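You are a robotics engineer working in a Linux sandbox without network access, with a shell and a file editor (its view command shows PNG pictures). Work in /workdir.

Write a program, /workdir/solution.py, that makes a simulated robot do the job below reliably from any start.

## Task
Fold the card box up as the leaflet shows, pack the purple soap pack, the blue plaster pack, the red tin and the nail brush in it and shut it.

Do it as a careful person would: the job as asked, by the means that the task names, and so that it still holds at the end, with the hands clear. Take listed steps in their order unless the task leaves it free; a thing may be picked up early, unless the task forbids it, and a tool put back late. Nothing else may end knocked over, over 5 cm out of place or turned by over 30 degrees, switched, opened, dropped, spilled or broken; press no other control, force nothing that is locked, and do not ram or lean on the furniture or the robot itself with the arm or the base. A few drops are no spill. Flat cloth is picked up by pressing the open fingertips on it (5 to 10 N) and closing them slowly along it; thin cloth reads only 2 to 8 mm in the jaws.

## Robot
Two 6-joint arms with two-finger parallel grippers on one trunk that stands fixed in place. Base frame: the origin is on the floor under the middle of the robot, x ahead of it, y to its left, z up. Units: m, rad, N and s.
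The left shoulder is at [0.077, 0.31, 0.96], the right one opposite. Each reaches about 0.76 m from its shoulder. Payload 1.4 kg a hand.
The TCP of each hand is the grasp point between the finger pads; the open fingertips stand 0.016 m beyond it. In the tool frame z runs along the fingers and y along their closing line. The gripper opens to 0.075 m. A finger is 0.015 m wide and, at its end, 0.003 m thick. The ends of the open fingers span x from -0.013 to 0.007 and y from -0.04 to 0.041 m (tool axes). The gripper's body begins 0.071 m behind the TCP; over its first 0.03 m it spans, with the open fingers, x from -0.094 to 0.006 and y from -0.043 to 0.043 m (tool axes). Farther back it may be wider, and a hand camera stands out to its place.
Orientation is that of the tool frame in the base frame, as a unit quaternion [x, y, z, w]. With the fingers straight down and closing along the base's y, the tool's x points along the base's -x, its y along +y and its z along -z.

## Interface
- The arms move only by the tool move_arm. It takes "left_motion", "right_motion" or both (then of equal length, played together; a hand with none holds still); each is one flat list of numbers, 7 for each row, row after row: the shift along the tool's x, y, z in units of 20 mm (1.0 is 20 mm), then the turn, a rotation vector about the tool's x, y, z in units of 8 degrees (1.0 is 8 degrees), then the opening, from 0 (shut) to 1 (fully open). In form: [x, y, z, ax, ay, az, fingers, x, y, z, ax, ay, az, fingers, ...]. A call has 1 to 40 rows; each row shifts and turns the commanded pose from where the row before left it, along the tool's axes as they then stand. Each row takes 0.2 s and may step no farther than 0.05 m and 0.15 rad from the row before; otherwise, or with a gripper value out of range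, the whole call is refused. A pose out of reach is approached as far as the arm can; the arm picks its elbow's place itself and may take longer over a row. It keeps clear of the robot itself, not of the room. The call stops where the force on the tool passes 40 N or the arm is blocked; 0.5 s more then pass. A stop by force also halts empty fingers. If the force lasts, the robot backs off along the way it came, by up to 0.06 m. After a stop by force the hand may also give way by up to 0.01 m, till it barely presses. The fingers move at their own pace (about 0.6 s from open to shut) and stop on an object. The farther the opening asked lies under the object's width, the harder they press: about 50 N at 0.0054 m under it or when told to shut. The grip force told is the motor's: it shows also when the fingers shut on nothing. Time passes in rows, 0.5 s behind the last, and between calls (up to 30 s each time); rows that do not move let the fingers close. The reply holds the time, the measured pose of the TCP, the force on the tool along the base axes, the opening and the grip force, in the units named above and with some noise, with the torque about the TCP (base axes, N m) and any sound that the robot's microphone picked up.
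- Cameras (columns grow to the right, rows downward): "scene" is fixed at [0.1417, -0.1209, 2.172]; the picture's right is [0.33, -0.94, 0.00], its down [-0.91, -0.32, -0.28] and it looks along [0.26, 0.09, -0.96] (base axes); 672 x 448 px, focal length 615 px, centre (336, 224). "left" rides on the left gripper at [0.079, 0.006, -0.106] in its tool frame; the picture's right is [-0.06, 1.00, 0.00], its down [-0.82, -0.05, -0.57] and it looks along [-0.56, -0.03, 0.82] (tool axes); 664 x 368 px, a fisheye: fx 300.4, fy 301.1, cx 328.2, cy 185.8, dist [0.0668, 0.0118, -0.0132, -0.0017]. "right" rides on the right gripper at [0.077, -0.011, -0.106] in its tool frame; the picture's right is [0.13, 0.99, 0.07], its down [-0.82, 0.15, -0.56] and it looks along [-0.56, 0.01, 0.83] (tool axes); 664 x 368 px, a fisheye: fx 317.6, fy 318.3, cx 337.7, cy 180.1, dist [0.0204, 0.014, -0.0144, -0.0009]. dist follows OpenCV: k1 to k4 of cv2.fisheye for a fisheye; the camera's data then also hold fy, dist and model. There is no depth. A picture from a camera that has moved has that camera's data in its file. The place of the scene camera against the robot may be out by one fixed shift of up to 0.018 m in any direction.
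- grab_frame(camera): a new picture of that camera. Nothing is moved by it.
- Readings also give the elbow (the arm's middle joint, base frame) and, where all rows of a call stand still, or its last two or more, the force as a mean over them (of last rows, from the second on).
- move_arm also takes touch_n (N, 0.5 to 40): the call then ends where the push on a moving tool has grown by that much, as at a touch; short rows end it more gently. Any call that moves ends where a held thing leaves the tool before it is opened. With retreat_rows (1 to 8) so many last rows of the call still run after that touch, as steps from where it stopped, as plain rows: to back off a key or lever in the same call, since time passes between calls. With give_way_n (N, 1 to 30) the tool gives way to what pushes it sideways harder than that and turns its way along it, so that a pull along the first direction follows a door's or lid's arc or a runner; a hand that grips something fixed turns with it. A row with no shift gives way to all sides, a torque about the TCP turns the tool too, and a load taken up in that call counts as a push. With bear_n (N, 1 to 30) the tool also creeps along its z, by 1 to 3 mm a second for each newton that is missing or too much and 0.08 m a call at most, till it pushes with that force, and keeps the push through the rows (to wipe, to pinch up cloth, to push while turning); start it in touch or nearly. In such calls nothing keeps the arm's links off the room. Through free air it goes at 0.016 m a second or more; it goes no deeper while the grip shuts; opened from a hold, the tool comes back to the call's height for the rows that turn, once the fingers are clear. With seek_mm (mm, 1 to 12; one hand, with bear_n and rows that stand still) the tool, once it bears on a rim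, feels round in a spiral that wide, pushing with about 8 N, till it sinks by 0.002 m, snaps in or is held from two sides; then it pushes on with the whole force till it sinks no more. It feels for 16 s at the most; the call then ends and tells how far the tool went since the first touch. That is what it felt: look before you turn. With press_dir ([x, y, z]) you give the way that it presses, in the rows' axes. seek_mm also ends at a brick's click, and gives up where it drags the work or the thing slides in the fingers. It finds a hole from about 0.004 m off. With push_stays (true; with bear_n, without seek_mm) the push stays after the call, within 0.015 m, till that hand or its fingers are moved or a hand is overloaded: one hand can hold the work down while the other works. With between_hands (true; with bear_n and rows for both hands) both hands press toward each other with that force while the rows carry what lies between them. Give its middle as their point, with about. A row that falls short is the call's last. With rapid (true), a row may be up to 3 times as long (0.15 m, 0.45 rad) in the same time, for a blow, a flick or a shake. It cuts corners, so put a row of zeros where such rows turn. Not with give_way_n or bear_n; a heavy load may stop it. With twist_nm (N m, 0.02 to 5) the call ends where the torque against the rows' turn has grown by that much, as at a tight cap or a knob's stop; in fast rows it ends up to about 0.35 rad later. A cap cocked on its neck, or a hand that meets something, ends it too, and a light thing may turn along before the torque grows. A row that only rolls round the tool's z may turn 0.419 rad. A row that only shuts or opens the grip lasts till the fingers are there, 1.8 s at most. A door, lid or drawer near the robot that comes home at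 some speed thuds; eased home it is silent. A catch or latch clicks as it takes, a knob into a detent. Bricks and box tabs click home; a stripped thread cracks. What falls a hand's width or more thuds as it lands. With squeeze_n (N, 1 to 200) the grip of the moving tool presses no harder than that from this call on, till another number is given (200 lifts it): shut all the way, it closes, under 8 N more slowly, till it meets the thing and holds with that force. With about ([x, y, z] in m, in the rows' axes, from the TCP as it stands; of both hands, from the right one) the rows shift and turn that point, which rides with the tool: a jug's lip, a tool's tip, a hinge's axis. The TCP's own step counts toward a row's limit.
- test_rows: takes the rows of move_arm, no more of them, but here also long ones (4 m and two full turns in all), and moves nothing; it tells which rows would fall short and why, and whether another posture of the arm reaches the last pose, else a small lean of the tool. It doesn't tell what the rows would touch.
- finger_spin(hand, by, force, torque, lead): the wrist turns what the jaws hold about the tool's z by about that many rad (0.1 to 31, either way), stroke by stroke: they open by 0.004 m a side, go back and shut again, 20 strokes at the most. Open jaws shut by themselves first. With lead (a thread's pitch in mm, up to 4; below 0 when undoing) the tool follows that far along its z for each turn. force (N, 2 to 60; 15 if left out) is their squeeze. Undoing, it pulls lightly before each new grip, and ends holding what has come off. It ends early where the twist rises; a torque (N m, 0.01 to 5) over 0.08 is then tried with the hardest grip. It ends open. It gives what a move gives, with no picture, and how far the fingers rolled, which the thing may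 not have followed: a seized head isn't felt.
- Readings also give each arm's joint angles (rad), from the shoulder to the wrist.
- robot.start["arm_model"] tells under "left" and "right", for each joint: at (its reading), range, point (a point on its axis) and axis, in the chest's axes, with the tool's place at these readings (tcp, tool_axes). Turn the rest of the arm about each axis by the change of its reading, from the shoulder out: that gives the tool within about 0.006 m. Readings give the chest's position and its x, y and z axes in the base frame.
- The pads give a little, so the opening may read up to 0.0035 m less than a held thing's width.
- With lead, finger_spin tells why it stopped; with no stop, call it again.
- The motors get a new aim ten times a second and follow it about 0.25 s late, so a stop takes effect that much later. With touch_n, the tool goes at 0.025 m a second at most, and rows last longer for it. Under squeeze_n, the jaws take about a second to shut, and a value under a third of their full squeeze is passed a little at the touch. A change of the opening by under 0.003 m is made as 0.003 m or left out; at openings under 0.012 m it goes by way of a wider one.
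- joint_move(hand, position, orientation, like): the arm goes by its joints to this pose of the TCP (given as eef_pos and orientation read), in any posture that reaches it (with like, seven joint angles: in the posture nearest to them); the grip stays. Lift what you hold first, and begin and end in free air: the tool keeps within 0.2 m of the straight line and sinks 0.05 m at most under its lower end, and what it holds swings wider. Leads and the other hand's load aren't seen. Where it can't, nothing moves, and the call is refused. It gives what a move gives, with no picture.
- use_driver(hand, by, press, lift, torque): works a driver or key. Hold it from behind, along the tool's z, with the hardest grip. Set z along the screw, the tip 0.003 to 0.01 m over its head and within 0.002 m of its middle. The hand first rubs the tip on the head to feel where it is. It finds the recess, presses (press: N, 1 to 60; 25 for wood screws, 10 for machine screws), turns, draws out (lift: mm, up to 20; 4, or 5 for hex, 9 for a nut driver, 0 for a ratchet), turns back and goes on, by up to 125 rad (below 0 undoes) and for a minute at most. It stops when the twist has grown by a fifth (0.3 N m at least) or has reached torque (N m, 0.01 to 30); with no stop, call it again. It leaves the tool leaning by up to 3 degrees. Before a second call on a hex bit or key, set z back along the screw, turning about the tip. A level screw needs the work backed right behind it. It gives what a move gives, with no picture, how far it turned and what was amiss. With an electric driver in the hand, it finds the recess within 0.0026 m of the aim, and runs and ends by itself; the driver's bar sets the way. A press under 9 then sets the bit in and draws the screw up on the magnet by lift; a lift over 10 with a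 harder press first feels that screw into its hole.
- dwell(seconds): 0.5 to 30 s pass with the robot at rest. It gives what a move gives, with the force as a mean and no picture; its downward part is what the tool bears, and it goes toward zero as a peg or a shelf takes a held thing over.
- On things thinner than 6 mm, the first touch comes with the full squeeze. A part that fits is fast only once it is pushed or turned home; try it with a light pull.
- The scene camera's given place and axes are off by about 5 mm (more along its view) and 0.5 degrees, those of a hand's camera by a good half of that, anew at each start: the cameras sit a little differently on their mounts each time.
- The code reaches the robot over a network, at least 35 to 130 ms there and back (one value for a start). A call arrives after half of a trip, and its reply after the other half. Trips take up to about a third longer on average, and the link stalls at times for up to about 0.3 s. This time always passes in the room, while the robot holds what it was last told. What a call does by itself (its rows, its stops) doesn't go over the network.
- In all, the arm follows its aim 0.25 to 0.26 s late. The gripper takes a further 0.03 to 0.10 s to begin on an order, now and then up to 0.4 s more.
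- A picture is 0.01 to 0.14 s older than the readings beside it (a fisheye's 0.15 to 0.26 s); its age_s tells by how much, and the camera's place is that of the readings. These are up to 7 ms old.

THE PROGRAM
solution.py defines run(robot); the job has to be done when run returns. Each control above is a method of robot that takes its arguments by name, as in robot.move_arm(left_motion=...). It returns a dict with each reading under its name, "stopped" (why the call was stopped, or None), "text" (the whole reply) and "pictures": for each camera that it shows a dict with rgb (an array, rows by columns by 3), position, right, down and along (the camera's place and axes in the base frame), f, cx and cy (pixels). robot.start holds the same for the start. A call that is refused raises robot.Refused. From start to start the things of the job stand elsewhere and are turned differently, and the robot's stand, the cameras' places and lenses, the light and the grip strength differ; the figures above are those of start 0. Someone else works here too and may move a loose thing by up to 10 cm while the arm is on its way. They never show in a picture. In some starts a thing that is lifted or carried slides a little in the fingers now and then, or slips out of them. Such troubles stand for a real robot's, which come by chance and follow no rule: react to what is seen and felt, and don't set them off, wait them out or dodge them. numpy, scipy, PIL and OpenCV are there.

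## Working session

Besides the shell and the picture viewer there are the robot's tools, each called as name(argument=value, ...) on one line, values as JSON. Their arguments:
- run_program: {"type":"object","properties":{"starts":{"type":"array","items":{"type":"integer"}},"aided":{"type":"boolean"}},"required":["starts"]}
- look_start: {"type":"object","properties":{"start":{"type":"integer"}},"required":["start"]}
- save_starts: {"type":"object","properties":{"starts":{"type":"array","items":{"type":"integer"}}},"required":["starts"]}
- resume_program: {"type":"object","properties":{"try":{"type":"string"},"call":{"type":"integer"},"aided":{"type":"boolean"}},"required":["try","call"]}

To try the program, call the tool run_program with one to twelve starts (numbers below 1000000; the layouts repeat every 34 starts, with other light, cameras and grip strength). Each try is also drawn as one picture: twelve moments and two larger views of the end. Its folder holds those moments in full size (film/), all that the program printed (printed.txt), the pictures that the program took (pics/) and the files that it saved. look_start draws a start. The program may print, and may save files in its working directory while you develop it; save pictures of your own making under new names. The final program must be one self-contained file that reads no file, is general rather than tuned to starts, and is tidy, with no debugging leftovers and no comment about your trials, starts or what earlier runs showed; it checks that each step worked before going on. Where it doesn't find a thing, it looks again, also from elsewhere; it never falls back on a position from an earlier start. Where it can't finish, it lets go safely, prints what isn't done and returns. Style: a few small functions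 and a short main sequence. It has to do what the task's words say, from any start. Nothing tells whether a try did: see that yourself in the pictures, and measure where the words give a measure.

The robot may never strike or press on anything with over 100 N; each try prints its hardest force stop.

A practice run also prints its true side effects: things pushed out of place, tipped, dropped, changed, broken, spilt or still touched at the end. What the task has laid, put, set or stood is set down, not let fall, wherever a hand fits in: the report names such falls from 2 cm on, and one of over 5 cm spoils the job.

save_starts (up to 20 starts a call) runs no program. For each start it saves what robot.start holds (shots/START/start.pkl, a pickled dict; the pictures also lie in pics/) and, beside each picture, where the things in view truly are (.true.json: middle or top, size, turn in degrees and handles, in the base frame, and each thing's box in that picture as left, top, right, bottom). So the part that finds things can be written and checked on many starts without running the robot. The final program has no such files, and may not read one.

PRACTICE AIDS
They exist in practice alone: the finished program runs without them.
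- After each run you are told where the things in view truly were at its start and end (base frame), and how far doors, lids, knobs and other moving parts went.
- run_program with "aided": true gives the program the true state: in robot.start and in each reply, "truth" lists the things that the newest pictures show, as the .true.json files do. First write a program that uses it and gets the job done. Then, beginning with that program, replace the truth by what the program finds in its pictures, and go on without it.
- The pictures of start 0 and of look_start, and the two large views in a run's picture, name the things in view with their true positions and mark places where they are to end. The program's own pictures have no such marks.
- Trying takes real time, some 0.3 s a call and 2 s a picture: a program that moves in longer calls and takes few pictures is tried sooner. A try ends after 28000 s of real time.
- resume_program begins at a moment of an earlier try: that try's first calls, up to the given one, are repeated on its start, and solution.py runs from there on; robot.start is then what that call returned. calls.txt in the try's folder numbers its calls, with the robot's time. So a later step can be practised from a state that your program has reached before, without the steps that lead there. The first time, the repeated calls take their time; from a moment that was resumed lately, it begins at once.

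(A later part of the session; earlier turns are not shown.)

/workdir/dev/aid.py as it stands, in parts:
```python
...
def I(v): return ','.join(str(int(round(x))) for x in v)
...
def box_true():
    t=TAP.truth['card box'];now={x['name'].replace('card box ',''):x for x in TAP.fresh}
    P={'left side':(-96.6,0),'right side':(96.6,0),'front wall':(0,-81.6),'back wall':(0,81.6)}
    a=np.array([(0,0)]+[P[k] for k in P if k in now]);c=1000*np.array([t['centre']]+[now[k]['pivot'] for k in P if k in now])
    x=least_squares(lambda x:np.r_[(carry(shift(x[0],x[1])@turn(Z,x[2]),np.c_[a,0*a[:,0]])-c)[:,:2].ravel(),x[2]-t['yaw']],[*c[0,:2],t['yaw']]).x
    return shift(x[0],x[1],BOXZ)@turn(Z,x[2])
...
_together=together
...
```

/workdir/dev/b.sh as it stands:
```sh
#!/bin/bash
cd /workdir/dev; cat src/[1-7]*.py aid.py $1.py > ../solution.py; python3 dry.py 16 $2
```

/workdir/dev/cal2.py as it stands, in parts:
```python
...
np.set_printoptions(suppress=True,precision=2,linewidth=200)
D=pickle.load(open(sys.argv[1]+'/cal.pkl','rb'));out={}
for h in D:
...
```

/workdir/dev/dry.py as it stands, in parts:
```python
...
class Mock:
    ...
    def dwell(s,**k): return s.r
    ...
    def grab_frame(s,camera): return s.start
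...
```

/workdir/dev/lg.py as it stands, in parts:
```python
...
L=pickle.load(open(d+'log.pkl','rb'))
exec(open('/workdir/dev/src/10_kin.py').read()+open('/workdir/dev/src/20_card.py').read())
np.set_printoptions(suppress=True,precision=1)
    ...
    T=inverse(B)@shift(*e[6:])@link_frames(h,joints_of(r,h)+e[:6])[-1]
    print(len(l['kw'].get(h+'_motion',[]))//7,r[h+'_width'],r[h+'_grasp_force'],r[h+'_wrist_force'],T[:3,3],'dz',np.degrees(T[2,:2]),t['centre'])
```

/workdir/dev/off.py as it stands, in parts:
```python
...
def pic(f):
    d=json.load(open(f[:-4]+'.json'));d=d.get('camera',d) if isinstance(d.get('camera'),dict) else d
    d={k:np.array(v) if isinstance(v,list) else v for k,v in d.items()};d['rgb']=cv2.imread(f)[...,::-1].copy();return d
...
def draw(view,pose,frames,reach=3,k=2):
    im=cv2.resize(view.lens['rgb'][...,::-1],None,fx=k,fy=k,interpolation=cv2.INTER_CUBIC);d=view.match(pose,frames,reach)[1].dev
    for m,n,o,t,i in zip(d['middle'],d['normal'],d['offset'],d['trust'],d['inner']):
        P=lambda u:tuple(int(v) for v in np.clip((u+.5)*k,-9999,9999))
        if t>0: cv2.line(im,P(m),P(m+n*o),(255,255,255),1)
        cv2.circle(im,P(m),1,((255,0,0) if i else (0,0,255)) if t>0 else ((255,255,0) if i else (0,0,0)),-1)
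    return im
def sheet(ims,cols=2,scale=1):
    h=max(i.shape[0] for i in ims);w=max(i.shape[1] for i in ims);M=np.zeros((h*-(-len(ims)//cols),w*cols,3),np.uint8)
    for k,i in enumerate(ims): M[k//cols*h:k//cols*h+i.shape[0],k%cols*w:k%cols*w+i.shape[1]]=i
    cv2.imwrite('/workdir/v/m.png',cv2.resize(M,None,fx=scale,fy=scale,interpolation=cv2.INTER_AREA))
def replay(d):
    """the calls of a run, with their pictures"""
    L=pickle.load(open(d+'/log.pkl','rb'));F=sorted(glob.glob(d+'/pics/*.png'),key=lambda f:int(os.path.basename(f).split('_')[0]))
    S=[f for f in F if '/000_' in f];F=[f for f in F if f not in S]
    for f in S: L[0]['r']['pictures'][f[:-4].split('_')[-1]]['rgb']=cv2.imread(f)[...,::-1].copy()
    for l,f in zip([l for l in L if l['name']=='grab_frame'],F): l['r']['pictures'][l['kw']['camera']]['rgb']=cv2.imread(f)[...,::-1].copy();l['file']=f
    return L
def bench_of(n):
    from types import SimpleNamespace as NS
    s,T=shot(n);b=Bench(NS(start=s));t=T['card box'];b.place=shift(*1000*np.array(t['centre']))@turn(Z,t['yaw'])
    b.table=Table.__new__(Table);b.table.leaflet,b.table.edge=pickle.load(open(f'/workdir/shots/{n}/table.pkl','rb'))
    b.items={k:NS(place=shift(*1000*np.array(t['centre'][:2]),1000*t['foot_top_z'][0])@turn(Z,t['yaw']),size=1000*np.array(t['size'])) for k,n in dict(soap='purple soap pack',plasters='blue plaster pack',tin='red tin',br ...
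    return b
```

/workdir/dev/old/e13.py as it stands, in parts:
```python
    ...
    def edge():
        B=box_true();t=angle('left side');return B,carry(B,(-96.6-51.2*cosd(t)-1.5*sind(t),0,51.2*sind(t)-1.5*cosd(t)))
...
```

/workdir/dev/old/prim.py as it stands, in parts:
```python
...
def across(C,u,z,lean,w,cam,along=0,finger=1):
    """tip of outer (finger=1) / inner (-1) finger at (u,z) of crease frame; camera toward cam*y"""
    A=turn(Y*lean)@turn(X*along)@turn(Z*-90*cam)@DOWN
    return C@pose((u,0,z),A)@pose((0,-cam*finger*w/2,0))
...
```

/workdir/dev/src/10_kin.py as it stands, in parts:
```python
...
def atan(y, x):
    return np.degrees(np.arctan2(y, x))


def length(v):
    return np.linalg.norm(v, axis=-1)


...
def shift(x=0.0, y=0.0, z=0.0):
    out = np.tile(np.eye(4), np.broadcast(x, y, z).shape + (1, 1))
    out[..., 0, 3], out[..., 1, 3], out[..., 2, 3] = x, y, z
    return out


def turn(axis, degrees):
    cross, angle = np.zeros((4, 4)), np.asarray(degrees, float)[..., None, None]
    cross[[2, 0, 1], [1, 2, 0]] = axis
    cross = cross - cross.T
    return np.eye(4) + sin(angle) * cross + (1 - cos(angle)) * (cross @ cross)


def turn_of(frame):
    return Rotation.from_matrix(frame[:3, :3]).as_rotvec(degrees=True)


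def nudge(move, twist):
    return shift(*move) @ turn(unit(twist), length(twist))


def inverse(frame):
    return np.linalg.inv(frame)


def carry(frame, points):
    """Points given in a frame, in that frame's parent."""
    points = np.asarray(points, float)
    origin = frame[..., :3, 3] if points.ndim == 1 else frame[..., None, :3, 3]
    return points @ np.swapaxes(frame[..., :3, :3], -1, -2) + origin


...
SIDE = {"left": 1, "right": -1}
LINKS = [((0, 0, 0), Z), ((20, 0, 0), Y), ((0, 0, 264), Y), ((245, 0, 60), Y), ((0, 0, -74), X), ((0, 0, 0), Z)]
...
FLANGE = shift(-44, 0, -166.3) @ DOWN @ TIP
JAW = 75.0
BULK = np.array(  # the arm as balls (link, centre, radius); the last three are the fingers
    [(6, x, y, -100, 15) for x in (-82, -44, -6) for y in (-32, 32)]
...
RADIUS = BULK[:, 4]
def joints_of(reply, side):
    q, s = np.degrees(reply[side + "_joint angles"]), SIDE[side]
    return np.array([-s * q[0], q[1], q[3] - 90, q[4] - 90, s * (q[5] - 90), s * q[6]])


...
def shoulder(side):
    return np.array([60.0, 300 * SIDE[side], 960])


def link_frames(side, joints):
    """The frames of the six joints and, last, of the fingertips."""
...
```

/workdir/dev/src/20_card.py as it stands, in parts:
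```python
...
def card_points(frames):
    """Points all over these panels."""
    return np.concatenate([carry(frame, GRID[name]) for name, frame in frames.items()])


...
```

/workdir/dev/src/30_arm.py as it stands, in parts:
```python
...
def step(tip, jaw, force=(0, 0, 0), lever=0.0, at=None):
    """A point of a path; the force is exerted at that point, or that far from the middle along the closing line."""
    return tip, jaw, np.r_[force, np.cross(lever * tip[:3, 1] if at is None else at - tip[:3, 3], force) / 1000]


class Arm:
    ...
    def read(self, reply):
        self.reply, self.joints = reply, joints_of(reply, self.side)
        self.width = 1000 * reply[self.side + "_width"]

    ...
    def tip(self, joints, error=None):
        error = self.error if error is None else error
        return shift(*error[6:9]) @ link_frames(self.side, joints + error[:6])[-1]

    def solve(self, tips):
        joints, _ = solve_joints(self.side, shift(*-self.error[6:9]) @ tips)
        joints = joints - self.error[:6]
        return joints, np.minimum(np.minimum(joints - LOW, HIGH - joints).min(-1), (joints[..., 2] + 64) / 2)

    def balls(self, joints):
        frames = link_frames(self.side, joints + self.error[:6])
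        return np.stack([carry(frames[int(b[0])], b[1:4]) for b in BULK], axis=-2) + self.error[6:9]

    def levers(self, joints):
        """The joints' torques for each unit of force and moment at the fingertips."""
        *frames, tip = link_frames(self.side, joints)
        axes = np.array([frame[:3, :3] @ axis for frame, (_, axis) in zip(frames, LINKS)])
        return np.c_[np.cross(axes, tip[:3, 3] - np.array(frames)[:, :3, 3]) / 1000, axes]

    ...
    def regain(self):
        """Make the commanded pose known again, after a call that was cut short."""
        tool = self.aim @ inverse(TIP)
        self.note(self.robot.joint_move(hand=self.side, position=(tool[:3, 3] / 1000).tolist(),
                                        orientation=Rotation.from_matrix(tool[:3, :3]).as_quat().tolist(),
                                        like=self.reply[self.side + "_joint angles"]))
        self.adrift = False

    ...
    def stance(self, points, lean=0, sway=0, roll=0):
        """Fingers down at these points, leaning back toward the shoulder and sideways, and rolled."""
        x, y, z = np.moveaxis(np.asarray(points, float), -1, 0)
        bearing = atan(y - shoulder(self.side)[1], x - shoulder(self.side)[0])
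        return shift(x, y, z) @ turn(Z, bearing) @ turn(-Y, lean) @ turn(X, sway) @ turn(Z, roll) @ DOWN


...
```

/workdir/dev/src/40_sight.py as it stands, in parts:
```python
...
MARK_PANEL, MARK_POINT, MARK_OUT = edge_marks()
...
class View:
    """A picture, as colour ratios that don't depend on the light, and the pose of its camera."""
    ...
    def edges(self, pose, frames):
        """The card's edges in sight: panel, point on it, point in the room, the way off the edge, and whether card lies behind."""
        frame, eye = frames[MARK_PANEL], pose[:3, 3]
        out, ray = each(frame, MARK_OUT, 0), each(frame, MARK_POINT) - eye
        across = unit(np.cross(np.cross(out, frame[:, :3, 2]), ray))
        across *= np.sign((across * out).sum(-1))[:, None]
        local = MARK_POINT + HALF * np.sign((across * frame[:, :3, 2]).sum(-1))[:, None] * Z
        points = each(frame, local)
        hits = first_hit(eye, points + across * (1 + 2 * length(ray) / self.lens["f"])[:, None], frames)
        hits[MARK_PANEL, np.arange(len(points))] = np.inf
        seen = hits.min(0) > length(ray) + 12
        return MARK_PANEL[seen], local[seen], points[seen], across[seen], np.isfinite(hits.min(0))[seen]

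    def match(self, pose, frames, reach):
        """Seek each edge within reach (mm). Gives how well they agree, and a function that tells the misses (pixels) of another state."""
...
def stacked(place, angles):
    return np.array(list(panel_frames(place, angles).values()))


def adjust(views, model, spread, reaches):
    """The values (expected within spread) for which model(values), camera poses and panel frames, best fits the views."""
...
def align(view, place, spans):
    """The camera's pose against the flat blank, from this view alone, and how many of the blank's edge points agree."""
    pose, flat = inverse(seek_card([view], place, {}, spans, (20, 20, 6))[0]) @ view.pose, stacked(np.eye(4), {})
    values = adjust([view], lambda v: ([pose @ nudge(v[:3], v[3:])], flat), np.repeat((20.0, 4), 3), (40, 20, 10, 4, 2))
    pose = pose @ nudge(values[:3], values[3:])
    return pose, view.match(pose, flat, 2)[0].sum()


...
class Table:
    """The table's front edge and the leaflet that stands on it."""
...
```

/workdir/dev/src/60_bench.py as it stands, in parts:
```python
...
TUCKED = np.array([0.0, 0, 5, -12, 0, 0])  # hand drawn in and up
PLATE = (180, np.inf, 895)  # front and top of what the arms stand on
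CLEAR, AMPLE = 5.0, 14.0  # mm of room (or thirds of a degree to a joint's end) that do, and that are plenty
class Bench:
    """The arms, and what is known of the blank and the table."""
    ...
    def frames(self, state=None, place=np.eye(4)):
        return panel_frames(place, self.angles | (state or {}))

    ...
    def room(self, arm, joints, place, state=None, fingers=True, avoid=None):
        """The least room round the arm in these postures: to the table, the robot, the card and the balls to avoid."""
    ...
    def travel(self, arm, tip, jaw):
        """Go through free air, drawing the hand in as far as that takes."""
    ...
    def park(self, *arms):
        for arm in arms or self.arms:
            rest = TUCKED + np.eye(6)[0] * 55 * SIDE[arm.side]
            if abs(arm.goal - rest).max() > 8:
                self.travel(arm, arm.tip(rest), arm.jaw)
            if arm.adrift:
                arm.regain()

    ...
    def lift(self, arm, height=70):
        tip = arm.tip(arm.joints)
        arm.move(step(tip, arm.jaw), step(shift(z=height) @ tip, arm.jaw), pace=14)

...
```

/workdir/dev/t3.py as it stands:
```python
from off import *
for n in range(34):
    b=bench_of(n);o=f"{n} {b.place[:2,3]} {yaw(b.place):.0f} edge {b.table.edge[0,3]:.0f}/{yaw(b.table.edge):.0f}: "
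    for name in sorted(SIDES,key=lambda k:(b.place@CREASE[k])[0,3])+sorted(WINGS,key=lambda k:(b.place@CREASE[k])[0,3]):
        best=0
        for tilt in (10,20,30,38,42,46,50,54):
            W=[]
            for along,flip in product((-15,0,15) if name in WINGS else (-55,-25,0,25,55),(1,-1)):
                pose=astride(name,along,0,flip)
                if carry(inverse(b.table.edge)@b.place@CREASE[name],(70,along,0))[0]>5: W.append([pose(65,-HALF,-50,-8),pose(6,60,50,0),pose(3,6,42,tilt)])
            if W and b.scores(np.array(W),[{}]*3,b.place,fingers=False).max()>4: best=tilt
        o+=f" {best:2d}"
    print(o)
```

```bash
cd /workdir/dev
cat > src/65_survey.py <<'E'


# ---------------------------------------------------------------- getting to know the place


def survey_postures(bench, arm, count):
    """Postures as unlike each other as can be, in all of which the hand's camera sees much of the blank."""
    spots = carry(bench.place, list(product((-120, 0, 120), range(-200, 341, 90), (70, 130, 200))))
    tips = np.concatenate([arm.stance(spots, *s) for s in product((-15, 0, 25, 50), range(-50, 51, 25), range(-100, 101, 40))])
    joints, margin = arm.solve(tips)
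    joints = joints[margin > 6]
    joints = joints[arm.sees(joints, card_points(bench.frames(place=bench.place))[::3]) > 0.4]
    joints = joints[bench.room(arm, joints, bench.place, avoid=arm.other.balls(arm.other.joints)) > 40]
    chosen = [arm.joints]
    for _ in range(count):
        chosen.append(joints[np.argmax(length((joints[:, None] - chosen) * (1, 1, 1, 1, 1, 0.6)).min(1))])
    route = [chosen.pop(0)]
    while chosen:
        route.append(chosen.pop(np.argmin(length(chosen - route[-1]))))
    return route[1:]
E
python3 - <<'E'
p='/workdir/dev/src/30_arm.py';s=open(p).read()
s=s.replace('''    def levers(self, joints):''','''    def sees(self, joints, points):
        """The share of these points that the hand's camera has in sight past the fingers."""
        x, y, z = np.moveaxis(carry(inverse(self.tip(joints)), points) - LENS, -1, 0)
        return ((abs(atan(-x, z) - 26) < 17) & (atan(abs(y), np.hypot(x, z)) < 50)).mean(-1)

    def levers(self, joints):''')
open(p,'w').write(s)
p='/workdir/dev/src/10_kin.py';s=open(p).read()
s=s.replace('''JAW = 75.0
''','''LENS = (82, 0, -124)  # about where the hand's camera is
JAW = 75.0
''')
open(p,'w').write(s)
p='/workdir/dev/src/60_bench.py';s=open(p).read()
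s=s.replace("rest = TUCKED + np.eye(6)[0] * 55 * SIDE[arm.side]","rest = TUCKED + PARKED * SIDE[arm.side]")
s=s.replace("PLATE = (","PARKED = np.array([38.0, 0, 0, 0, -20, -80])  # from there, out of the way with the camera on the table's middle\nPLATE = (")
open(p,'w').write(s)
E
cat > e3.py <<'E'
PAD=0
def main(robot):
    global BENCH
    BENCH=b=Bench(robot)
    def go(js):
        _together({a:[step(p,75) for p in a.tip(np.linspace(a.goal,j,16)[1:])] for a,j in js.items()},pace=45)
    go({a:TUCKED for a in b.arms})
    for a in b.arms: a.regain()
    b.place=box_true();b.place[2,3]=1000*TAP.truth['card box']['centre'][2]
    V=[View(robot.grab_frame(camera=c)['pictures'][c]) for c in('scene','left','right')]
    for v in V:
        p,n=align(v,b.place,(60,60,12))
        if n>60: v.pose=b.place@p
    b.table=Table(V,b.place[2,3]);print('leaflet',I(b.table.leaflet[:2,3]),'edge',b.table.edge[0,3])
    b.park();robot.dwell(seconds=.5)
    for c in('scene','left','right'): robot.grab_frame(camera=c)
    for a in b.arms:
        for j in survey_postures(b,a,16):
            b.travel(a,a.tip(j),75);robot.dwell(seconds=.5);robot.grab_frame(camera=a.side)
        spots=sorted(carry(b.place,[(x,y,0) for x in(-40,40) for y in(-40,40,170,240)]),key=lambda p:length(p-shoulder(a.side)))
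        spots=[p for p in spots if carry(inverse(b.table.edge),p)[0]>40]
        for p,st in((spots[0],(0,0,0)),(spots[0],(12,0,70)),(spots[1],(25,0,-30))):
            T=a.stance(p,*st)
            if a.solve(shift(z=-25)@T)[1]<2: continue
            b.travel(a,shift(z=80)@T,0);_together({a:[step(shift(z=25)@T,0)]});robot.dwell(seconds=.5);robot.grab_frame(camera=a.side)
            for f in(4,9,16):
                _together({a:[step(T,0,-f*Z)]},pace=4);robot.dwell(seconds=.5);robot.grab_frame(camera=a.side)
            b.lift(a)
        b.park(a)
E
./b.sh e3; python3 - <<'E'
from off import *
b=bench_of(16)
for a in b.arms:
    j=TUCKED+PARKED*SIDE[a.side];print(a.sees(j,card_points(b.frames(place=b.place))),(abs(a.balls(j)[:,1])+RADIUS).max(),carry(a.tip(j),LENS))
E
```

```text
dry ok 2
0.7628524046434494 571.125469549213 [ 212.   541.4 1089.8]
0.9618573797678275 571.125469549213 [ 212.  -541.4 1089.8]
```

run_program(starts=[44,37,39], aided=true)

```text
start 44: the program ran to its end; ended at 331 s after 197 calls; force stops 0; side effects: none; picture: runs/070_start44/film.png
truly, at the start (base frame, m): card box middle [0.409, -0.084, 0.747], turned -14.0 degrees; purple soap pack middle [0.583, -0.408, 0.758], turned -152.0 degrees; card box inside top [0.409, -0.082, 0.749], turned -14.0 degrees; blue plaster pack middle [0.674, 0.03, 0.755], turned -112.0 degrees; red tin middle [0.41, -0.442, 0.755], turned 3.0 degrees; nail brush middle [0.627, 0.281, 0.758], turned -150.0 degrees; card box wall top middle [0.377, -0.216, 0.747], turned to -0.0 degrees (shut 90.0, open 0.0); card box inner wall middle [0.37, -0.243, 0.747], turned to -0.0 degrees (shut 90.0, open 0.0); card box front wall middle [0.384, -0.188, 0.747], turned to -0.0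 degrees (shut 90.0, open 0.0); card box left front ear middle [0.265, -0.159, 0.747], turned to -0.0 degrees (shut 90.0, open 0.0); card box left side middle [0.29, -0.055, 0.747], turned to 0.0 degrees (shut 90.0, open 0.0); card box right front ear middle [0.502, -0.217, 0.747], turned to -0.0 degrees (shut 90.0, open 0.0); card box right side middle [0.528, -0.112, 0.747], turned to 0.0 degrees (shut 90.0, open 0.0); card box back wall middle [0.434, 0.021, 0.747], turned to -0.0 degrees (shut 90.0, open 0.0); card box left back ear middle [0.316, 0.049, 0.747], turned to 0.0 degrees (shut 90.0, open 0.0); card box left lid wing middle [0.351, 0.149, 0.747], turned to 0.0 degrees (shut 90.0, open 0.0)
truly, at the end (base frame, m): card box middle [0.409, -0.083, 0.748], turned -14.0 degrees; purple soap pack middle [0.583, -0.408, 0.758], turned -152.0 degrees; card box inside top [0.409, -0.081, 0.749], turned -14.0 degrees; blue plaster pack middle [0.674, 0.03, 0.755], turned -112.0 degrees; red tin middle [0.41, -0.442, 0.755], turned 3.0 degrees; nail brush middle [0.627, 0.281, 0.758], turned -150.0 degrees; card box inner wall middle [0.37, -0.243, 0.748], turned to -0.0 degrees (shut 90.0, open 0.0); card box wall top middle [0.377, -0.216, 0.748], turned to -0.0 degrees (shut 90.0, open 0.0); card box front wall middle [0.384, -0.187, 0.748], turned to 0.0 degrees (shut 90.0, open 0.0); card box left front ear middle [0.265, -0.159, 0.748], turned to 0.0 degrees (shut 90.0, open 0.0); card box lid flap middle [0.48, 0.215, 0.748], turned to 0.0 degrees (shut 90.0, open 0.0); card box left lid wing middle [0.35, 0.15, 0.748], turned to 0.1 degrees (shut 90.0, open 0.0); card box right front ear middle [0.502, -0.216, 0.748], turned to 0.0 degrees (shut 90.0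, open 0.0)
truly, parts that move: card box wall top turns from 90 (shut) to 0 (open) degrees: -0 at the start, -0 to -0 on the way, -0 at the end; card box inner wall turns from 90 (shut) to 0 (open) degrees: -0 at the start, -0 to -0 on the way, -0 at the end; card box front wall turns from 90 (shut) to 0 (open) degrees: -0 at the start, -0 to -0 on the way, 0 at the end; card box left front ear turns from 90 (shut) to 0 (open) degrees: -0 at the start, -0 to -0 on the way, 0 at the end; card box left side turns from 90 (shut) to 0 (open) degrees: 0 at the start, 0 to 0 on the way, 0 at the end; card box right front ear turns from 90 (shut) to 0 (open) degrees: -0 at the start, -0 to -0 on the way, 0 at the end; card box right side turns from 90 (shut) to 0 (open) degrees: 0 at the start, 0 to 0 on the way, 0 at the end; card box back wall turns from 90 (shut) to 0 (open) degrees: -0 at the start, -0 to -0 on the way, 0 at the end
leaflet 726,-30 edge 250.0
END #197 box=409,-83/-14

start 37: the program ran to its end; ended at 318 s after 194 calls; force stops 0; side effects: none; picture: runs/070_start37/film.png
truly, at the start (base frame, m): card box middle [0.517, -0.183, 0.748], turned 19.0 degrees; purple soap pack middle [0.429, -0.479, 0.757], turned 138.0 degrees; card box inside top [0.516, -0.181, 0.749], turned 19.0 degrees; blue plaster pack middle [0.651, 0.197, 0.757], turned 67.0 degrees; red tin middle [0.579, -0.468, 0.757], turned 16.0 degrees; nail brush middle [0.408, 0.197, 0.757], turned -131.0 degrees; card box left lid wing middle [0.342, -0.019, 0.748], turned to 0.0 degrees (shut 90.0, open 0.0); card box lid flap middle [0.417, 0.107, 0.748], turned to 0.0 degrees (shut 90.0, open 0.0); card box lid middle [0.448, 0.015, 0.748],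 turned to 0.0 degrees (shut 90.0, open 0.0); card box left back ear middle [0.366, -0.122, 0.748], turned to 0.0 degrees (shut 90.0, open 0.0); card box back wall middle [0.482, -0.082, 0.748], turned to -0.0 degrees (shut 90.0, open 0.0); card box right lid wing middle [0.553, 0.054, 0.748], turned to 0.0 degrees (shut 90.0, open 0.0); card box left side middle [0.401, -0.223, 0.748], turned to 0.0 degrees (shut 90.0, open 0.0); card box left front ear middle [0.436, -0.324, 0.748], turned to -0.0 degrees (shut 90.0, open 0.0); card box right back ear middle [0.597, -0.042, 0.748], turned to 0.0 degrees (shut 90.0, open 0.0)
truly, at the end (base frame, m): card box middle [0.517, -0.183, 0.748], turned 19.0 degrees; purple soap pack middle [0.429, -0.479, 0.757], turned 138.0 degrees; card box inside top [0.516, -0.181, 0.749], turned 19.0 degrees; blue plaster pack middle [0.651, 0.197, 0.757], turned 67.0 degrees; red tin middle [0.579, -0.468, 0.757], turned 16.0 degrees; nail brush middle [0.408, 0.197, 0.757], turned -131.0 degrees; card box left front ear middle [0.436, -0.324, 0.748], turned to 0.0 degrees (shut 90.0, open 0.0); card box left side middle [0.401, -0.223, 0.748], turned to 0.0 degrees (shut 90.0, open 0.0); card box inner wall middle [0.57, -0.339, 0.748], turned to -0.0 degrees (shut 90.0, open 0.0); card box wall top middle [0.561, -0.312, 0.748], turned to -0.0 degrees (shut 90.0, open 0.0); card box front wall middle [0.552, -0.284, 0.748], turned to 0.0 degrees (shut 90.0, open 0.0); card box left back ear middle [0.367, -0.122, 0.748], turned to 0.0 degrees (shut 90.0, open 0.0)
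truly, parts that move: card box left lid wing turns from 90 (shut) to 0 (open) degrees: 0 at the start, 0 to 0.1 on the way, 0.1 at the end; card box lid flap turns from 90 (shut) to 0 (open) degrees: 0 at the start, 0 to 0.1 on the way, 0.1 at the end; card box lid turns from 90 (shut) to 0 (open) degrees: 0 at the start, 0 to 0 on the way, -0 at the end; card box left back ear turns from 90 (shut) to 0 (open) degrees: 0 at the start, 0 to 0 on the way, 0 at the end; card box back wall turns from 90 (shut) to 0 (open) degrees: -0 at the start, -0 to -0 on the way, 0 at the end; card box right lid wing turns from 90 (shut) to 0 (open) degrees: 0 at the start, 0 to 0 on the way, 0 at the end; card box left side turns from 90 (shut) to 0 (open) degrees: 0 at the start, 0 to 0 on the way, 0 at the end; card box left front ear turns from 90 (shut) to 0 (open) degrees: -0 at the start, -0 to -0 on the way, 0 at the end
leaflet 726,-201 edge 310.0
END #194 box=517,-183/19

start 39: the program ran to its end; ended at 336 s after 196 calls; force stops 0; side effects: none; picture: runs/070_start39/film.png
truly, at the start (base frame, m): card box middle [0.464, 0.108, 0.75], turned 160.0 degrees; purple soap pack middle [0.395, -0.317, 0.76], turned -148.0 degrees; card box inside top [0.463, 0.106, 0.751], turned 160.0 degrees; blue plaster pack middle [0.342, 0.362, 0.759], turned -127.0 degrees; red tin middle [0.346, 0.526, 0.759], turned 152.0 degrees; nail brush middle [0.583, -0.413, 0.759], turned -1.0 degrees; card box right lid wing middle [0.287, -0.055, 0.75], turned to 0.0 degrees (shut 90.0, open 0.0); card box right front ear middle [0.385, 0.25, 0.75], turned to -0.0 degrees (shut 90.0, open 0.0); card box right side middle [0.349, 0.149, 0.75], turned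 to 0.0 degrees (shut 90.0, open 0.0); card box right back ear middle [0.313, 0.048, 0.75], turned to 0.0 degrees (shut 90.0, open 0.0); card box lid middle [0.393, -0.089, 0.75], turned to 0.0 degrees (shut 90.0, open 0.0); card box lid flap middle [0.36, -0.181, 0.75], turned to 0.0 degrees (shut 90.0, open 0.0); card box back wall middle [0.427, 0.007, 0.75], turned to -0.0 degrees (shut 90.0, open 0.0); card box front wall middle [0.5, 0.208, 0.75], turned to -0.0 degrees (shut 90.0, open 0.0); card box wall top middle [0.51, 0.236, 0.75], turned to -0.0 degrees (shut 90.0, open 0.0); card box inner wall middle [0.519, 0.262, 0.75], turned to -0.0 degrees (shut 90.0, open 0.0)
truly, at the end (base frame, m): card box middle [0.464, 0.107, 0.75], turned 160.0 degrees; purple soap pack middle [0.395, -0.317, 0.76], turned -148.0 degrees; card box inside top [0.463, 0.106, 0.751], turned 160.0 degrees; blue plaster pack middle [0.342, 0.362, 0.759], turned -127.0 degrees; red tin middle [0.346, 0.526, 0.759], turned 152.0 degrees; nail brush middle [0.583, -0.413, 0.759], turned -1.0 degrees; card box right front ear middle [0.385, 0.25, 0.75], turned to 0.0 degrees (shut 90.0, open 0.0); card box inner wall middle [0.519, 0.262, 0.75], turned to -0.0 degrees (shut 90.0, open 0.0); card box wall top middle [0.51, 0.235, 0.75], turned to -0.0 degrees (shut 90.0, open 0.0); card box lid flap middle [0.36, -0.181, 0.75], turned to 0.1 degrees (shut 90.0, open 0.0); card box right side middle [0.349, 0.149, 0.75], turned to 0.0 degrees (shut 90.0, open 0.0); card box front wall middle [0.5, 0.208, 0.75], turned to 0.0 degrees (shut 90.0, open 0.0)
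truly, parts that move: card box right lid wing turns from 90 (shut) to 0 (open) degrees: 0 at the start, 0 to 0 on the way, 0 at the end; card box right front ear turns from 90 (shut) to 0 (open) degrees: -0 at the start, -0 to -0 on the way, 0 at the end; card box right side turns from 90 (shut) to 0 (open) degrees: 0 at the start, 0 to 0 on the way, 0 at the end; card box right back ear turns from 90 (shut) to 0 (open) degrees: 0 at the start, 0 to 0 on the way, 0 at the end; card box lid turns from 90 (shut) to 0 (open) degrees: 0 at the start, 0 to 0 on the way, 0 at the end; card box lid flap turns from 90 (shut) to 0 (open) degrees: 0 at the start, 0 to 0.1 on the way, 0.1 at the end; card box back wall turns from 90 (shut) to 0 (open) degrees: -0 at the start, -0 to -0 on the way, -0 at the end; card box front wall turns from 90 (shut) to 0 (open) degrees: -0 at the start, -0 to -0 on the way, 0 at the end
leaflet 726,153 edge 270.0
END #196 box=464,107/160
```

```bash
cd /workdir/dev; cat > c1.py <<'E'
from off import *
for d in glob.glob('/workdir/runs/070_*'):
    L=replay(d);t=[t for t in L[0]['r']['truth'] if t['name']=='card box'][0];P=shift(*1000*np.array(t['centre']))@turn(Z,t['yaw']);D=[];prev={}
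    for l in L:
        if l['name']!='grab_frame':
            last=l['r'];continue
        c=l['kw']['camera'];v=View(l['r']['pictures'][c]);p,a=align(v,P,(60,60,12));m=v.match(p,stacked(np.eye(4),{}),2)[1]
        F=stacked(np.eye(4),{});J=np.array([(m(p@nudge(e[:3],e[3:]),F)-m(p,F))/.01 for e in np.eye(6)*.01]).T
        D.append(dict(c=c,given=v.pose,pose=p,a=a,J=J,j=joints_of(last,c) if c!='scene' else None,f=l['file'],F=last.get(c+'_wrist_force')))
    pickle.dump((P,D),open(d+'/cal.pkl','wb'));print([int(x['a']) for x in D])
E
python3 c1.py; cat > c2.py <<'E'
from off import *
np.set_printoptions(precision=2)
def grav(side,j):
    fr=link_frames(side,j);M=[(1,(0,0,132),1.2),(2,(122,0,50),1.0),(3,(0,0,-30),.5),(4,(0,0,0),.4),(5,(0,0,-70),.7)]
    return np.array([sum(m*9.81/1000*np.cross(carry(fr[l],c)-fr[k][:3,3],-Z)@(fr[k][:3,:3]@LINKS[k][1]) for l,c,m in M if l>=k) for k in range(6)])
if __name__=='__main__':
  for d in glob.glob('/workdir/runs/070_*'):
    P,D=pickle.load(open(d+'/cal.pkl','rb'))
    for h in SIDE:
        S=[x for x in D if x['c']==h][:17];S=[x for x in S if x['a']>60]
        for x in S: x['g']=grav(h,x['j'])
        for name,on in (('plain',(0,0,0)),('rot',(1,0,0)),('flex',(0,1,0)),('scale',(0,0,1)),('all',(1,1,1))):
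            def res(p):
                o=[]
                for x in S:
                    T=nudge(p[6:9],on[0]*p[15:18])@link_frames(h,x['j']+p[:6]+on[1]*p[18:24]*x['g']+on[2]*p[24:30]*x['j']/100)[-1]
                    M=P@x['pose']@inverse(inverse(link_frames(h,x['j'])[-1])@x['given']@nudge(p[9:12],p[12:15]))
                    o.append(np.r_[(M-T)[:3,3],turn_of(M@inverse(T))])
                return np.array(o)
            sg=np.r_[[3]*6,[6]*3,[2]*3,[.3]*3,[1]*3,[.3,.3,.3,1,1,1],[2]*6]
            p=least_squares(lambda p:np.r_[(res(p)*(1,1,1,4,4,4)).ravel()*1.5,p/sg],np.zeros(30),loss='soft_l1').x
            print(d[-2:],h[0],name,res(p).std(0),*([p[:15]] if name=='plain' else [p[15:18]] if name=='rot' else [p[18:24]] if name=='flex' else [p[24:]] if name=='scale' else []))
E
python3 c2.py
```

```text
[170, 166, 163, 170, 140, 151, 125, 136, 115, 93, 122, 105, 132, 90, 90, 109, 99, 100, 89, 102, 119, 124, 116, 114, 116, 116, 92, 26, 45, 45, 100, 95, 95, 96, 68, 139, 101, 95, 108, 128, 41, 31, 45, 81, 76, 99, 110, 106, 137, 92, 20, 28, 42, 25, 68, 42, 20, 53, 45, 41, 53, 33]
[158, 143, 151, 158, 139, 128, 64, 80, 36, 73, 123, 79, 105, 48, 99, 73, 103, 108, 83, 90, 91, 80, 102, 91, 92, 91, 44, 32, 70, 49, 44, 47, 48, 36, 108, 83, 60, 84, 83, 138, 101, 98, 66, 104, 66, 33, 104, 68, 85, 21, 26, 109, 107, 109, 83, 52, 47, 54, 27, 29, 29, 32]
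[166, 157, 152, 166, 126, 139, 78, 69, 86, 82, 76, 95, 88, 102, 87, 86, 92, 81, 38, 116, 103, 132, 98, 92, 92, 92, 67, 62, 61, 61, 92, 23, 32, 14, 142, 72, 85, 100, 98, 85, 106, 65, 102, 97, 83, 116, 148, 29, 93, 89, 103, 105, 105, 105, 86, 51, 51, 44, 91, 30, 39, 39]
37 l plain [2.33 1.33 2.99 0.32 0.36 0.32] [ 0.49  0.73 -0.19  0.19 -0.23  0.43 -1.15  0.15  1.19  0.42  1.12 -6.14  0.02 -0.18 -0.23]
37 l rot [1.81 1.07 1.04 0.22 0.25 0.18] [ 0.47 -1.25 -0.67]
37 l flex [1.82 1.46 2.71 0.32 0.34 0.34] [-0.    0.04  0.19  0.37 -0.25  0.  ]
37 l scale [2.16 1.2  2.9  0.29 0.33 0.3 ] [-0.08  0.19 -0.47 -0.36  0.17 -0.38]
37 l all [1.66 1.17 0.97 0.12 0.22 0.17]
37 r plain [2.64 6.56 2.67 0.42 0.36 0.27] [-0.43 -0.29  0.1  -1.85  1.2   1.09 -8.22 -0.06 -1.39  2.81 -0.6  -6.77 -0.06 -0.06 -0.17]
37 r rot [2.38 6.61 1.51 0.12 0.38 0.25] [-0.44 -0.9   0.33]
37 r flex [2.8  6.77 2.19 0.39 0.37 0.26] [ 0.    0.08  0.09  0.22 -0.35  0.  ]
37 r scale [3.   6.79 2.18 0.38 0.33 0.24] [-0.21  0.12 -0.98 -0.67  0.19 -0.2 ]
37 r all [2.46 6.71 1.21 0.08 0.27 0.22]
39 l plain [19.22 12.05  7.33  0.55  0.98  1.13] [ 0.35 -0.53  1.23  3.37  0.12 -1.75 17.27 -3.66 -5.67 -0.94 -0.36  4.32 -0.28 -0.31 -0.05]
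39 l rot [19.28 12.17  6.25  0.33  0.98  1.14] [ 0.39 -1.59 -0.78]
39 l flex [19.08 12.03  6.91  0.68  0.88  1.12] [-0.    0.12 -0.16  0.86 -0.38  0.  ]
39 l scale [19.28 12.08  6.71  0.67  0.83  1.09] [ 0.3   1.02 -1.2  -1.87  0.21 -0.05]
39 l all [19.29 12.06  5.76  0.27  0.95  1.11]
39 r plain [3.12 4.18 2.37 0.33 0.33 0.68] [ -0.73  -0.01   0.19  -2.63   1.29  -1.78 -12.97   0.75  -0.27   1.57   3.3   -0.69  -0.72  -0.01  -0.08]
39 r rot [3.09 4.35 2.37 0.35 0.29 0.68] [-0.35 -0.11 -0.91]
39 r flex [3.24 4.18 2.29 0.39 0.24 0.68] [-0.    0.04  0.09  0.3   0.21  0.  ]
39 r scale [3.13 3.99 2.51 0.35 0.26 0.61] [-0.56 -0.06 -0.57 -0.89 -0.22 -0.17]
39 r all [3.1  4.16 2.28 0.35 0.25 0.6 ]
44 l plain [18.23  3.82  4.66  0.73  0.59  1.7 ] [-0.49 -0.95  0.82 -3.16  1.16 -1.33 -8.51 -0.03 -4.41  2.67  2.65  1.12 -0.    0.02 -0.07]
44 l rot [18.17  3.86  4.9   0.66  0.57  1.69] [ 0.09 -0.39  0.14]
44 l flex [18.35  3.92  4.48  0.73  0.54  1.7 ] [ 0.    0.05 -0.27  0.43  0.12  0.  ]
44 l scale [17.59  3.61  4.82  0.73  0.56  1.72] [-0.23 -0.13 -1.13 -1.12 -0.17 -0.24]
44 l all [17.76  3.66  4.4   0.62  0.49  1.7 ]
44 r plain [1.31 1.25 1.9  0.27 0.34 0.34] [ -0.56   0.25  -0.02  -3.53   0.49  -0.96 -15.03   2.04   0.82  -0.72  -1.87   3.13  -0.18   0.08   0.15]
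44 r rot [1.23 1.04 1.42 0.23 0.24 0.36] [-0.42 -0.42 -0.69]
44 r flex [1.39 1.16 1.42 0.23 0.24 0.33] [0.   0.08 0.12 0.37 0.25 0.  ]
44 r scale [1.5  0.97 1.52 0.24 0.23 0.3 ] [-0.39  0.22 -0.65 -0.85 -0.11  0.01]
44 r all [1.47 0.86 0.94 0.15 0.21 0.28]
```

```bash
cd /workdir/dev; python3 - <<'E'
from off import *
P,D=pickle.load(open('/workdir/runs/070_start44/cal.pkl','rb'));F=stacked(np.eye(4),{})
sheet([draw(View(pic(D[k]['f'])),D[k]['pose'],F,2,1) for k in (4,5,9,14,18,27,34,40,41)],3)
E
```

```text
(no output)
```

View /workdir/v/m.png

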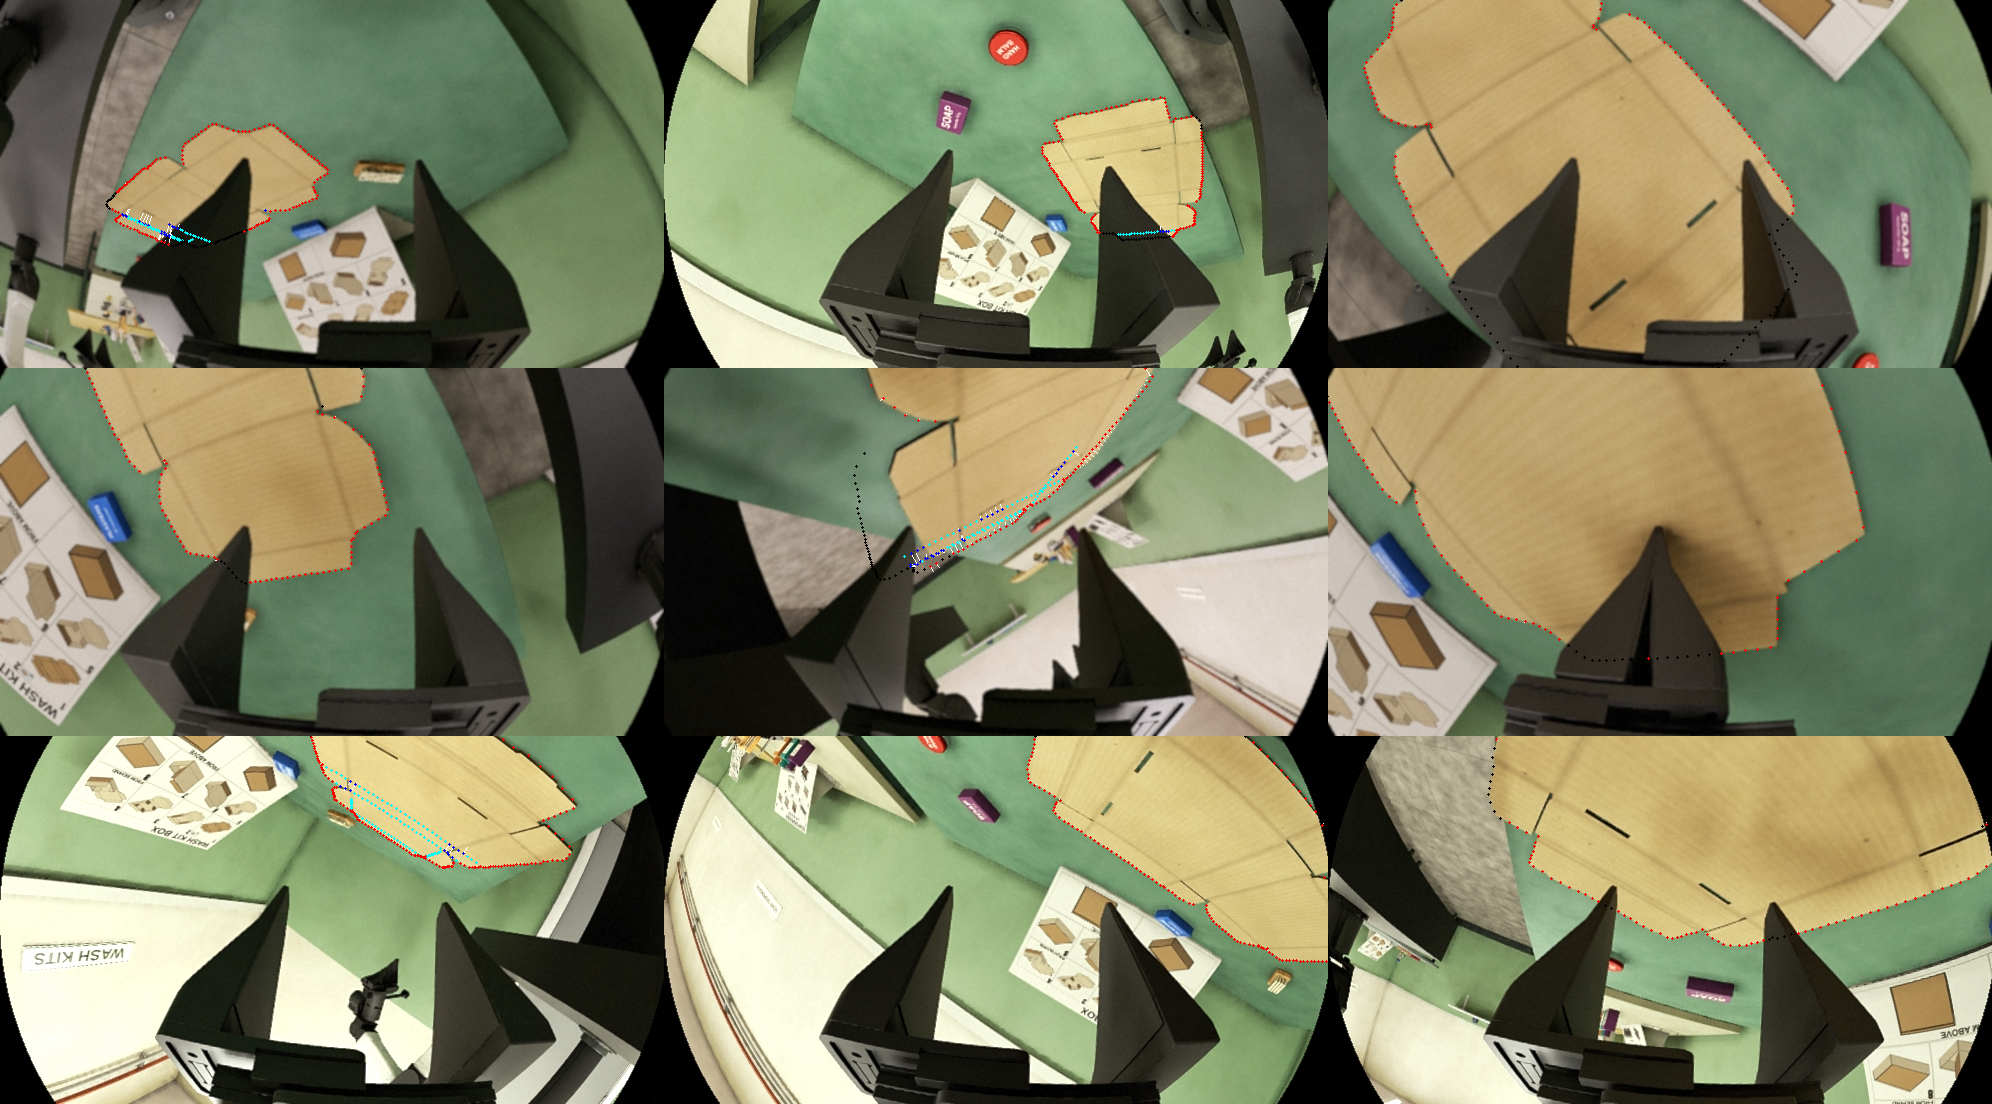

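```bash
cd /workdir/dev; python3 - <<'E'
p='/workdir/dev/src/40_sight.py';s=open(p).read()
s=s.replace("""        seen = hits.min(0) > length(ray) + 12
        return MARK_PANEL[seen], local[seen], points[seen], across[seen], np.isfinite(hits.min(0))[seen]""","""        behind, inner = frames[hits.argmin(0)], np.isfinite(hits.min(0))
        apart = abs(((points - behind[:, :3, 3]) * behind[:, :3, 2]).sum(-1)) > 8
        seen = ~inner | apart & (hits.min(0) > length(ray))
        return MARK_PANEL[seen], local[seen], points[seen], across[seen], inner[seen]""")
open(p,'w').write(s)
E
cat > c3.py <<'E'
from c2 import *
F=stacked(np.eye(4),{})
sg=np.r_[[3]*6,[6]*3,[2]*3,[.3]*3,[1]*3,[.3,.3,.3,1,1,1],[2]*6,[.3]*6]
def tipm(h,x,p): return nudge(p[6:9],p[15:18])@link_frames(h,x['j']+p[:6]+p[18:24]*x['g']+p[24:30]*x['j']/100+p[30:36]*np.tanh(x['g']/.1))[-1]
def cam(h,x,p,P): return inverse(P)@tipm(h,x,p)@inverse(link_frames(h,x['j'])[-1])@x['given']@nudge(p[9:12],p[12:15])
def dif(h,x,p,P): e=inverse(x['pose'])@cam(h,x,p,P);return np.r_[e[:3,3],turn_of(e)]
def fitm(h,S,P,m):
    r=least_squares(lambda q:np.r_[np.ravel([x['W']@dif(h,x,q*sg*m,P) for x in S]),q],np.zeros(36),loss='soft_l1');return r.x*sg*m,r.cost
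def W(x,a=.4,b=.08): return np.linalg.cholesky(inverse(inverse(x['J'].T@x['J']+1e-4*np.eye(6))*.5**2+np.diag(np.repeat((a,b),3)**2))).T
base=np.r_[[1]*15,0,0,1,[0]*18]
def M(*r):
    m=base.copy()
    for a,b in r: m[a:b]=1
    return m
if __name__=='__main__':
  for d in sorted(glob.glob('/workdir/runs/070_*')):
    P,D=pickle.load(open(d+'/cal.pkl','rb'))
    for h in SIDE:
        A=[x for x in D if x['c']==h]
        for x in A: x['g']=grav(h,x['j']);x['W']=W(x)
        if len(sys.argv)>1:
          p,_=fitm(h,[x for x in A[:17] if x['a']>70],P,M((15,24)))
          for x in A:
            v=View(pic(x['f']));q=cam(h,x,p,P);e=adjust([v],lambda e:([q@nudge(e[:3],e[3:])],F),np.repeat((20.,4),3),(10,4,2,2));q=x['pose']=q@nudge(e[:3],e[3:])
            a,m=v.match(q,F,2);x['a']=a.sum();x['J']=np.array([(m(q@nudge(e[:3],e[3:]),F)-m(q,F))/.01 for e in np.eye(6)*.01]).T;x['W']=W(x);x['dev']=m.dev
        for name,m in (('plain',M()),('rot',M((15,18))),('flex',M((18,24))),('scale',M((24,30))),('lash',M((30,36))),('rot+flex',M((15,24))),('fl+lash',M((18,24),(30,36))),('all',M((15,36)))):
            p,c=fitm(h,A[:17],P,m);print(d[-2:],h[0],name,round(c),np.median(abs(np.array([dif(h,x,p,P) for x in A[:17]])),0),p[15:][(m-base)[15:]>0] if len(name)<8 and name!='all' else '')
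    pickle.dump((P,D),open(d+'/cal.pkl','wb'))
E
python3 c3.py re
```

```text
37 l plain 169 [2.43 2.02 1.35 0.22 0.28 0.16] []
37 l rot 88 [0.74 1.01 0.79 0.12 0.26 0.12] [ 0.41 -1.12]
37 l flex 158 [2.15 2.33 0.9  0.21 0.21 0.15] [-0.    0.02  0.14  0.31 -0.21  0.  ]
37 l scale 161 [1.83 2.37 1.   0.23 0.21 0.12] [ 0.23  0.35 -0.27 -0.2   0.09 -0.13]
37 l lash 167 [2.42 2.12 1.23 0.26 0.26 0.15] [ 0.    0.01 -0.    0.16 -0.04  0.  ]
37 l rot+flex 75 [0.79 1.03 0.95 0.07 0.19 0.07] 
37 l fl+lash 158 [2.25 2.29 0.99 0.21 0.22 0.16] [-0.    0.02  0.13  0.23 -0.55 -0.   -0.    0.   -0.01  0.06  0.11  0.  ]
37 l all 66 [0.85 0.83 0.85 0.06 0.19 0.05] 
37 r plain 168 [1.45 1.68 1.24 0.34 0.17 0.21] []
37 r rot 92 [1.19 1.14 0.79 0.16 0.13 0.14] [-0.36 -0.83]
37 r flex 147 [1.86 1.98 1.56 0.27 0.17 0.19] [ 0.    0.08  0.02  0.36 -0.45  0.  ]
37 r scale 133 [1.63 1.16 1.12 0.32 0.14 0.13] [-0.03  0.53 -0.35 -0.47  0.32 -0.32]
37 r lash 165 [1.54 1.55 1.27 0.31 0.17 0.22] [ 0.   -0.    0.    0.09 -0.17  0.  ]
37 r rot+flex 70 [0.81 0.96 0.92 0.11 0.14 0.08] 
37 r fl+lash 147 [1.91 2.03 1.51 0.27 0.18 0.18] [-0.    0.08  0.02  0.33 -0.63 -0.   -0.   -0.01  0.01  0.04  0.07  0.  ]
37 r all 55 [1.19 0.65 0.81 0.07 0.12 0.07] 
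39 l plain 268 [1.15 2.47 1.55 0.43 0.3  0.2 ] []
39 l rot 129 [0.83 1.06 0.79 0.21 0.21 0.07] [ 0.48 -1.49]
39 l flex 247 [1.37 1.74 1.23 0.39 0.27 0.26] [-0.    0.12 -0.03  0.51  0.39  0.  ]
39 l scale 242 [0.93 2.02 0.94 0.33 0.28 0.26] [ 0.09  0.75 -0.82 -1.14 -0.22 -0.12]
39 l lash 266 [1.24 2.4  1.58 0.46 0.35 0.16] [-0.   -0.    0.01 -0.05  0.12  0.  ]
39 l rot+flex 96 [0.77 0.61 0.66 0.12 0.19 0.08] 
39 l fl+lash 242 [1.09 1.89 1.25 0.32 0.33 0.26] [ 0.    0.11  0.03  0.99 -0.53  0.    0.   -0.01  0.01 -0.28  0.25  0.  ]
39 l all 87 [0.87 0.76 0.37 0.11 0.15 0.09] 
39 r plain 99 [1.51 1.41 0.78 0.3  0.19 0.16] []
39 r rot 82 [0.92 1.   0.71 0.21 0.17 0.16] [-0.41 -0.1 ]
39 r flex 77 [1.11 0.98 0.61 0.22 0.12 0.12] [0.   0.06 0.05 0.27 0.37 0.  ]
39 r scale 63 [1.3  0.93 0.66 0.17 0.14 0.06] [-0.57 -0.16 -0.77 -0.76 -0.37 -0.07]
39 r lash 97 [1.59 1.11 0.91 0.26 0.21 0.17] [ 0.   -0.    0.01  0.04  0.09  0.  ]
39 r rot+flex 67 [0.87 1.05 0.64 0.18 0.11 0.15] 
39 r fl+lash 76 [1.13 0.95 0.54 0.17 0.12 0.13] [-0.    0.06  0.06  0.28 -0.05  0.   -0.   -0.01  0.   -0.01  0.15  0.  ]
39 r all 47 [0.71 0.86 0.49 0.12 0.09 0.11] 
44 l plain 125 [1.66 0.98 0.8  0.23 0.34 0.16] []
44 l rot 100 [1.34 1.23 1.26 0.23 0.32 0.08] [ 0.07 -0.57]
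44 l flex 99 [1.97 0.83 1.12 0.2  0.36 0.14] [0.   0.07 0.03 0.33 0.37 0.  ]
44 l scale 92 [1.66 0.85 0.83 0.22 0.24 0.13] [ 0.07  0.38 -0.74 -0.76 -0.26 -0.26]
44 l lash 118 [1.69 1.23 0.84 0.15 0.3  0.13] [ 0.   -0.    0.01  0.16  0.21  0.  ]
44 l rot+flex 72 [1.79 0.73 0.98 0.16 0.25 0.08] 
44 l fl+lash 95 [1.86 1.18 0.92 0.14 0.37 0.1 ] [ 0.    0.08  0.01  0.2  -0.68 -0.   -0.   -0.02  0.01  0.12  0.39  0.  ]
44 l all 58 [1.43 0.62 0.93 0.09 0.22 0.07] 
44 r plain 126 [1.7  1.17 0.74 0.15 0.15 0.24] []
44 r rot 99 [0.94 0.71 0.73 0.17 0.13 0.13] [-0.41 -0.28]
44 r flex 90 [1.01 1.38 0.55 0.15 0.15 0.19] [-0.    0.08  0.04  0.55  0.53  0.  ]
44 r scale 92 [1.07 1.71 0.59 0.25 0.12 0.19] [-0.54  0.03 -0.64 -0.7  -0.26  0.18]
44 r lash 109 [1.11 1.22 0.52 0.16 0.06 0.19] [-0.    0.    0.    0.28  0.19  0.  ]
44 r rot+flex 72 [1.15 0.63 0.7  0.14 0.13 0.15] 
44 r fl+lash 85 [1.11 1.39 0.52 0.19 0.16 0.11] [-0.    0.08  0.02  0.35 -0.07  0.   -0.   -0.01  0.    0.16  0.2   0.  ]
44 r all 54 [0.72 0.86 0.6  0.13 0.11 0.1 ] 
```

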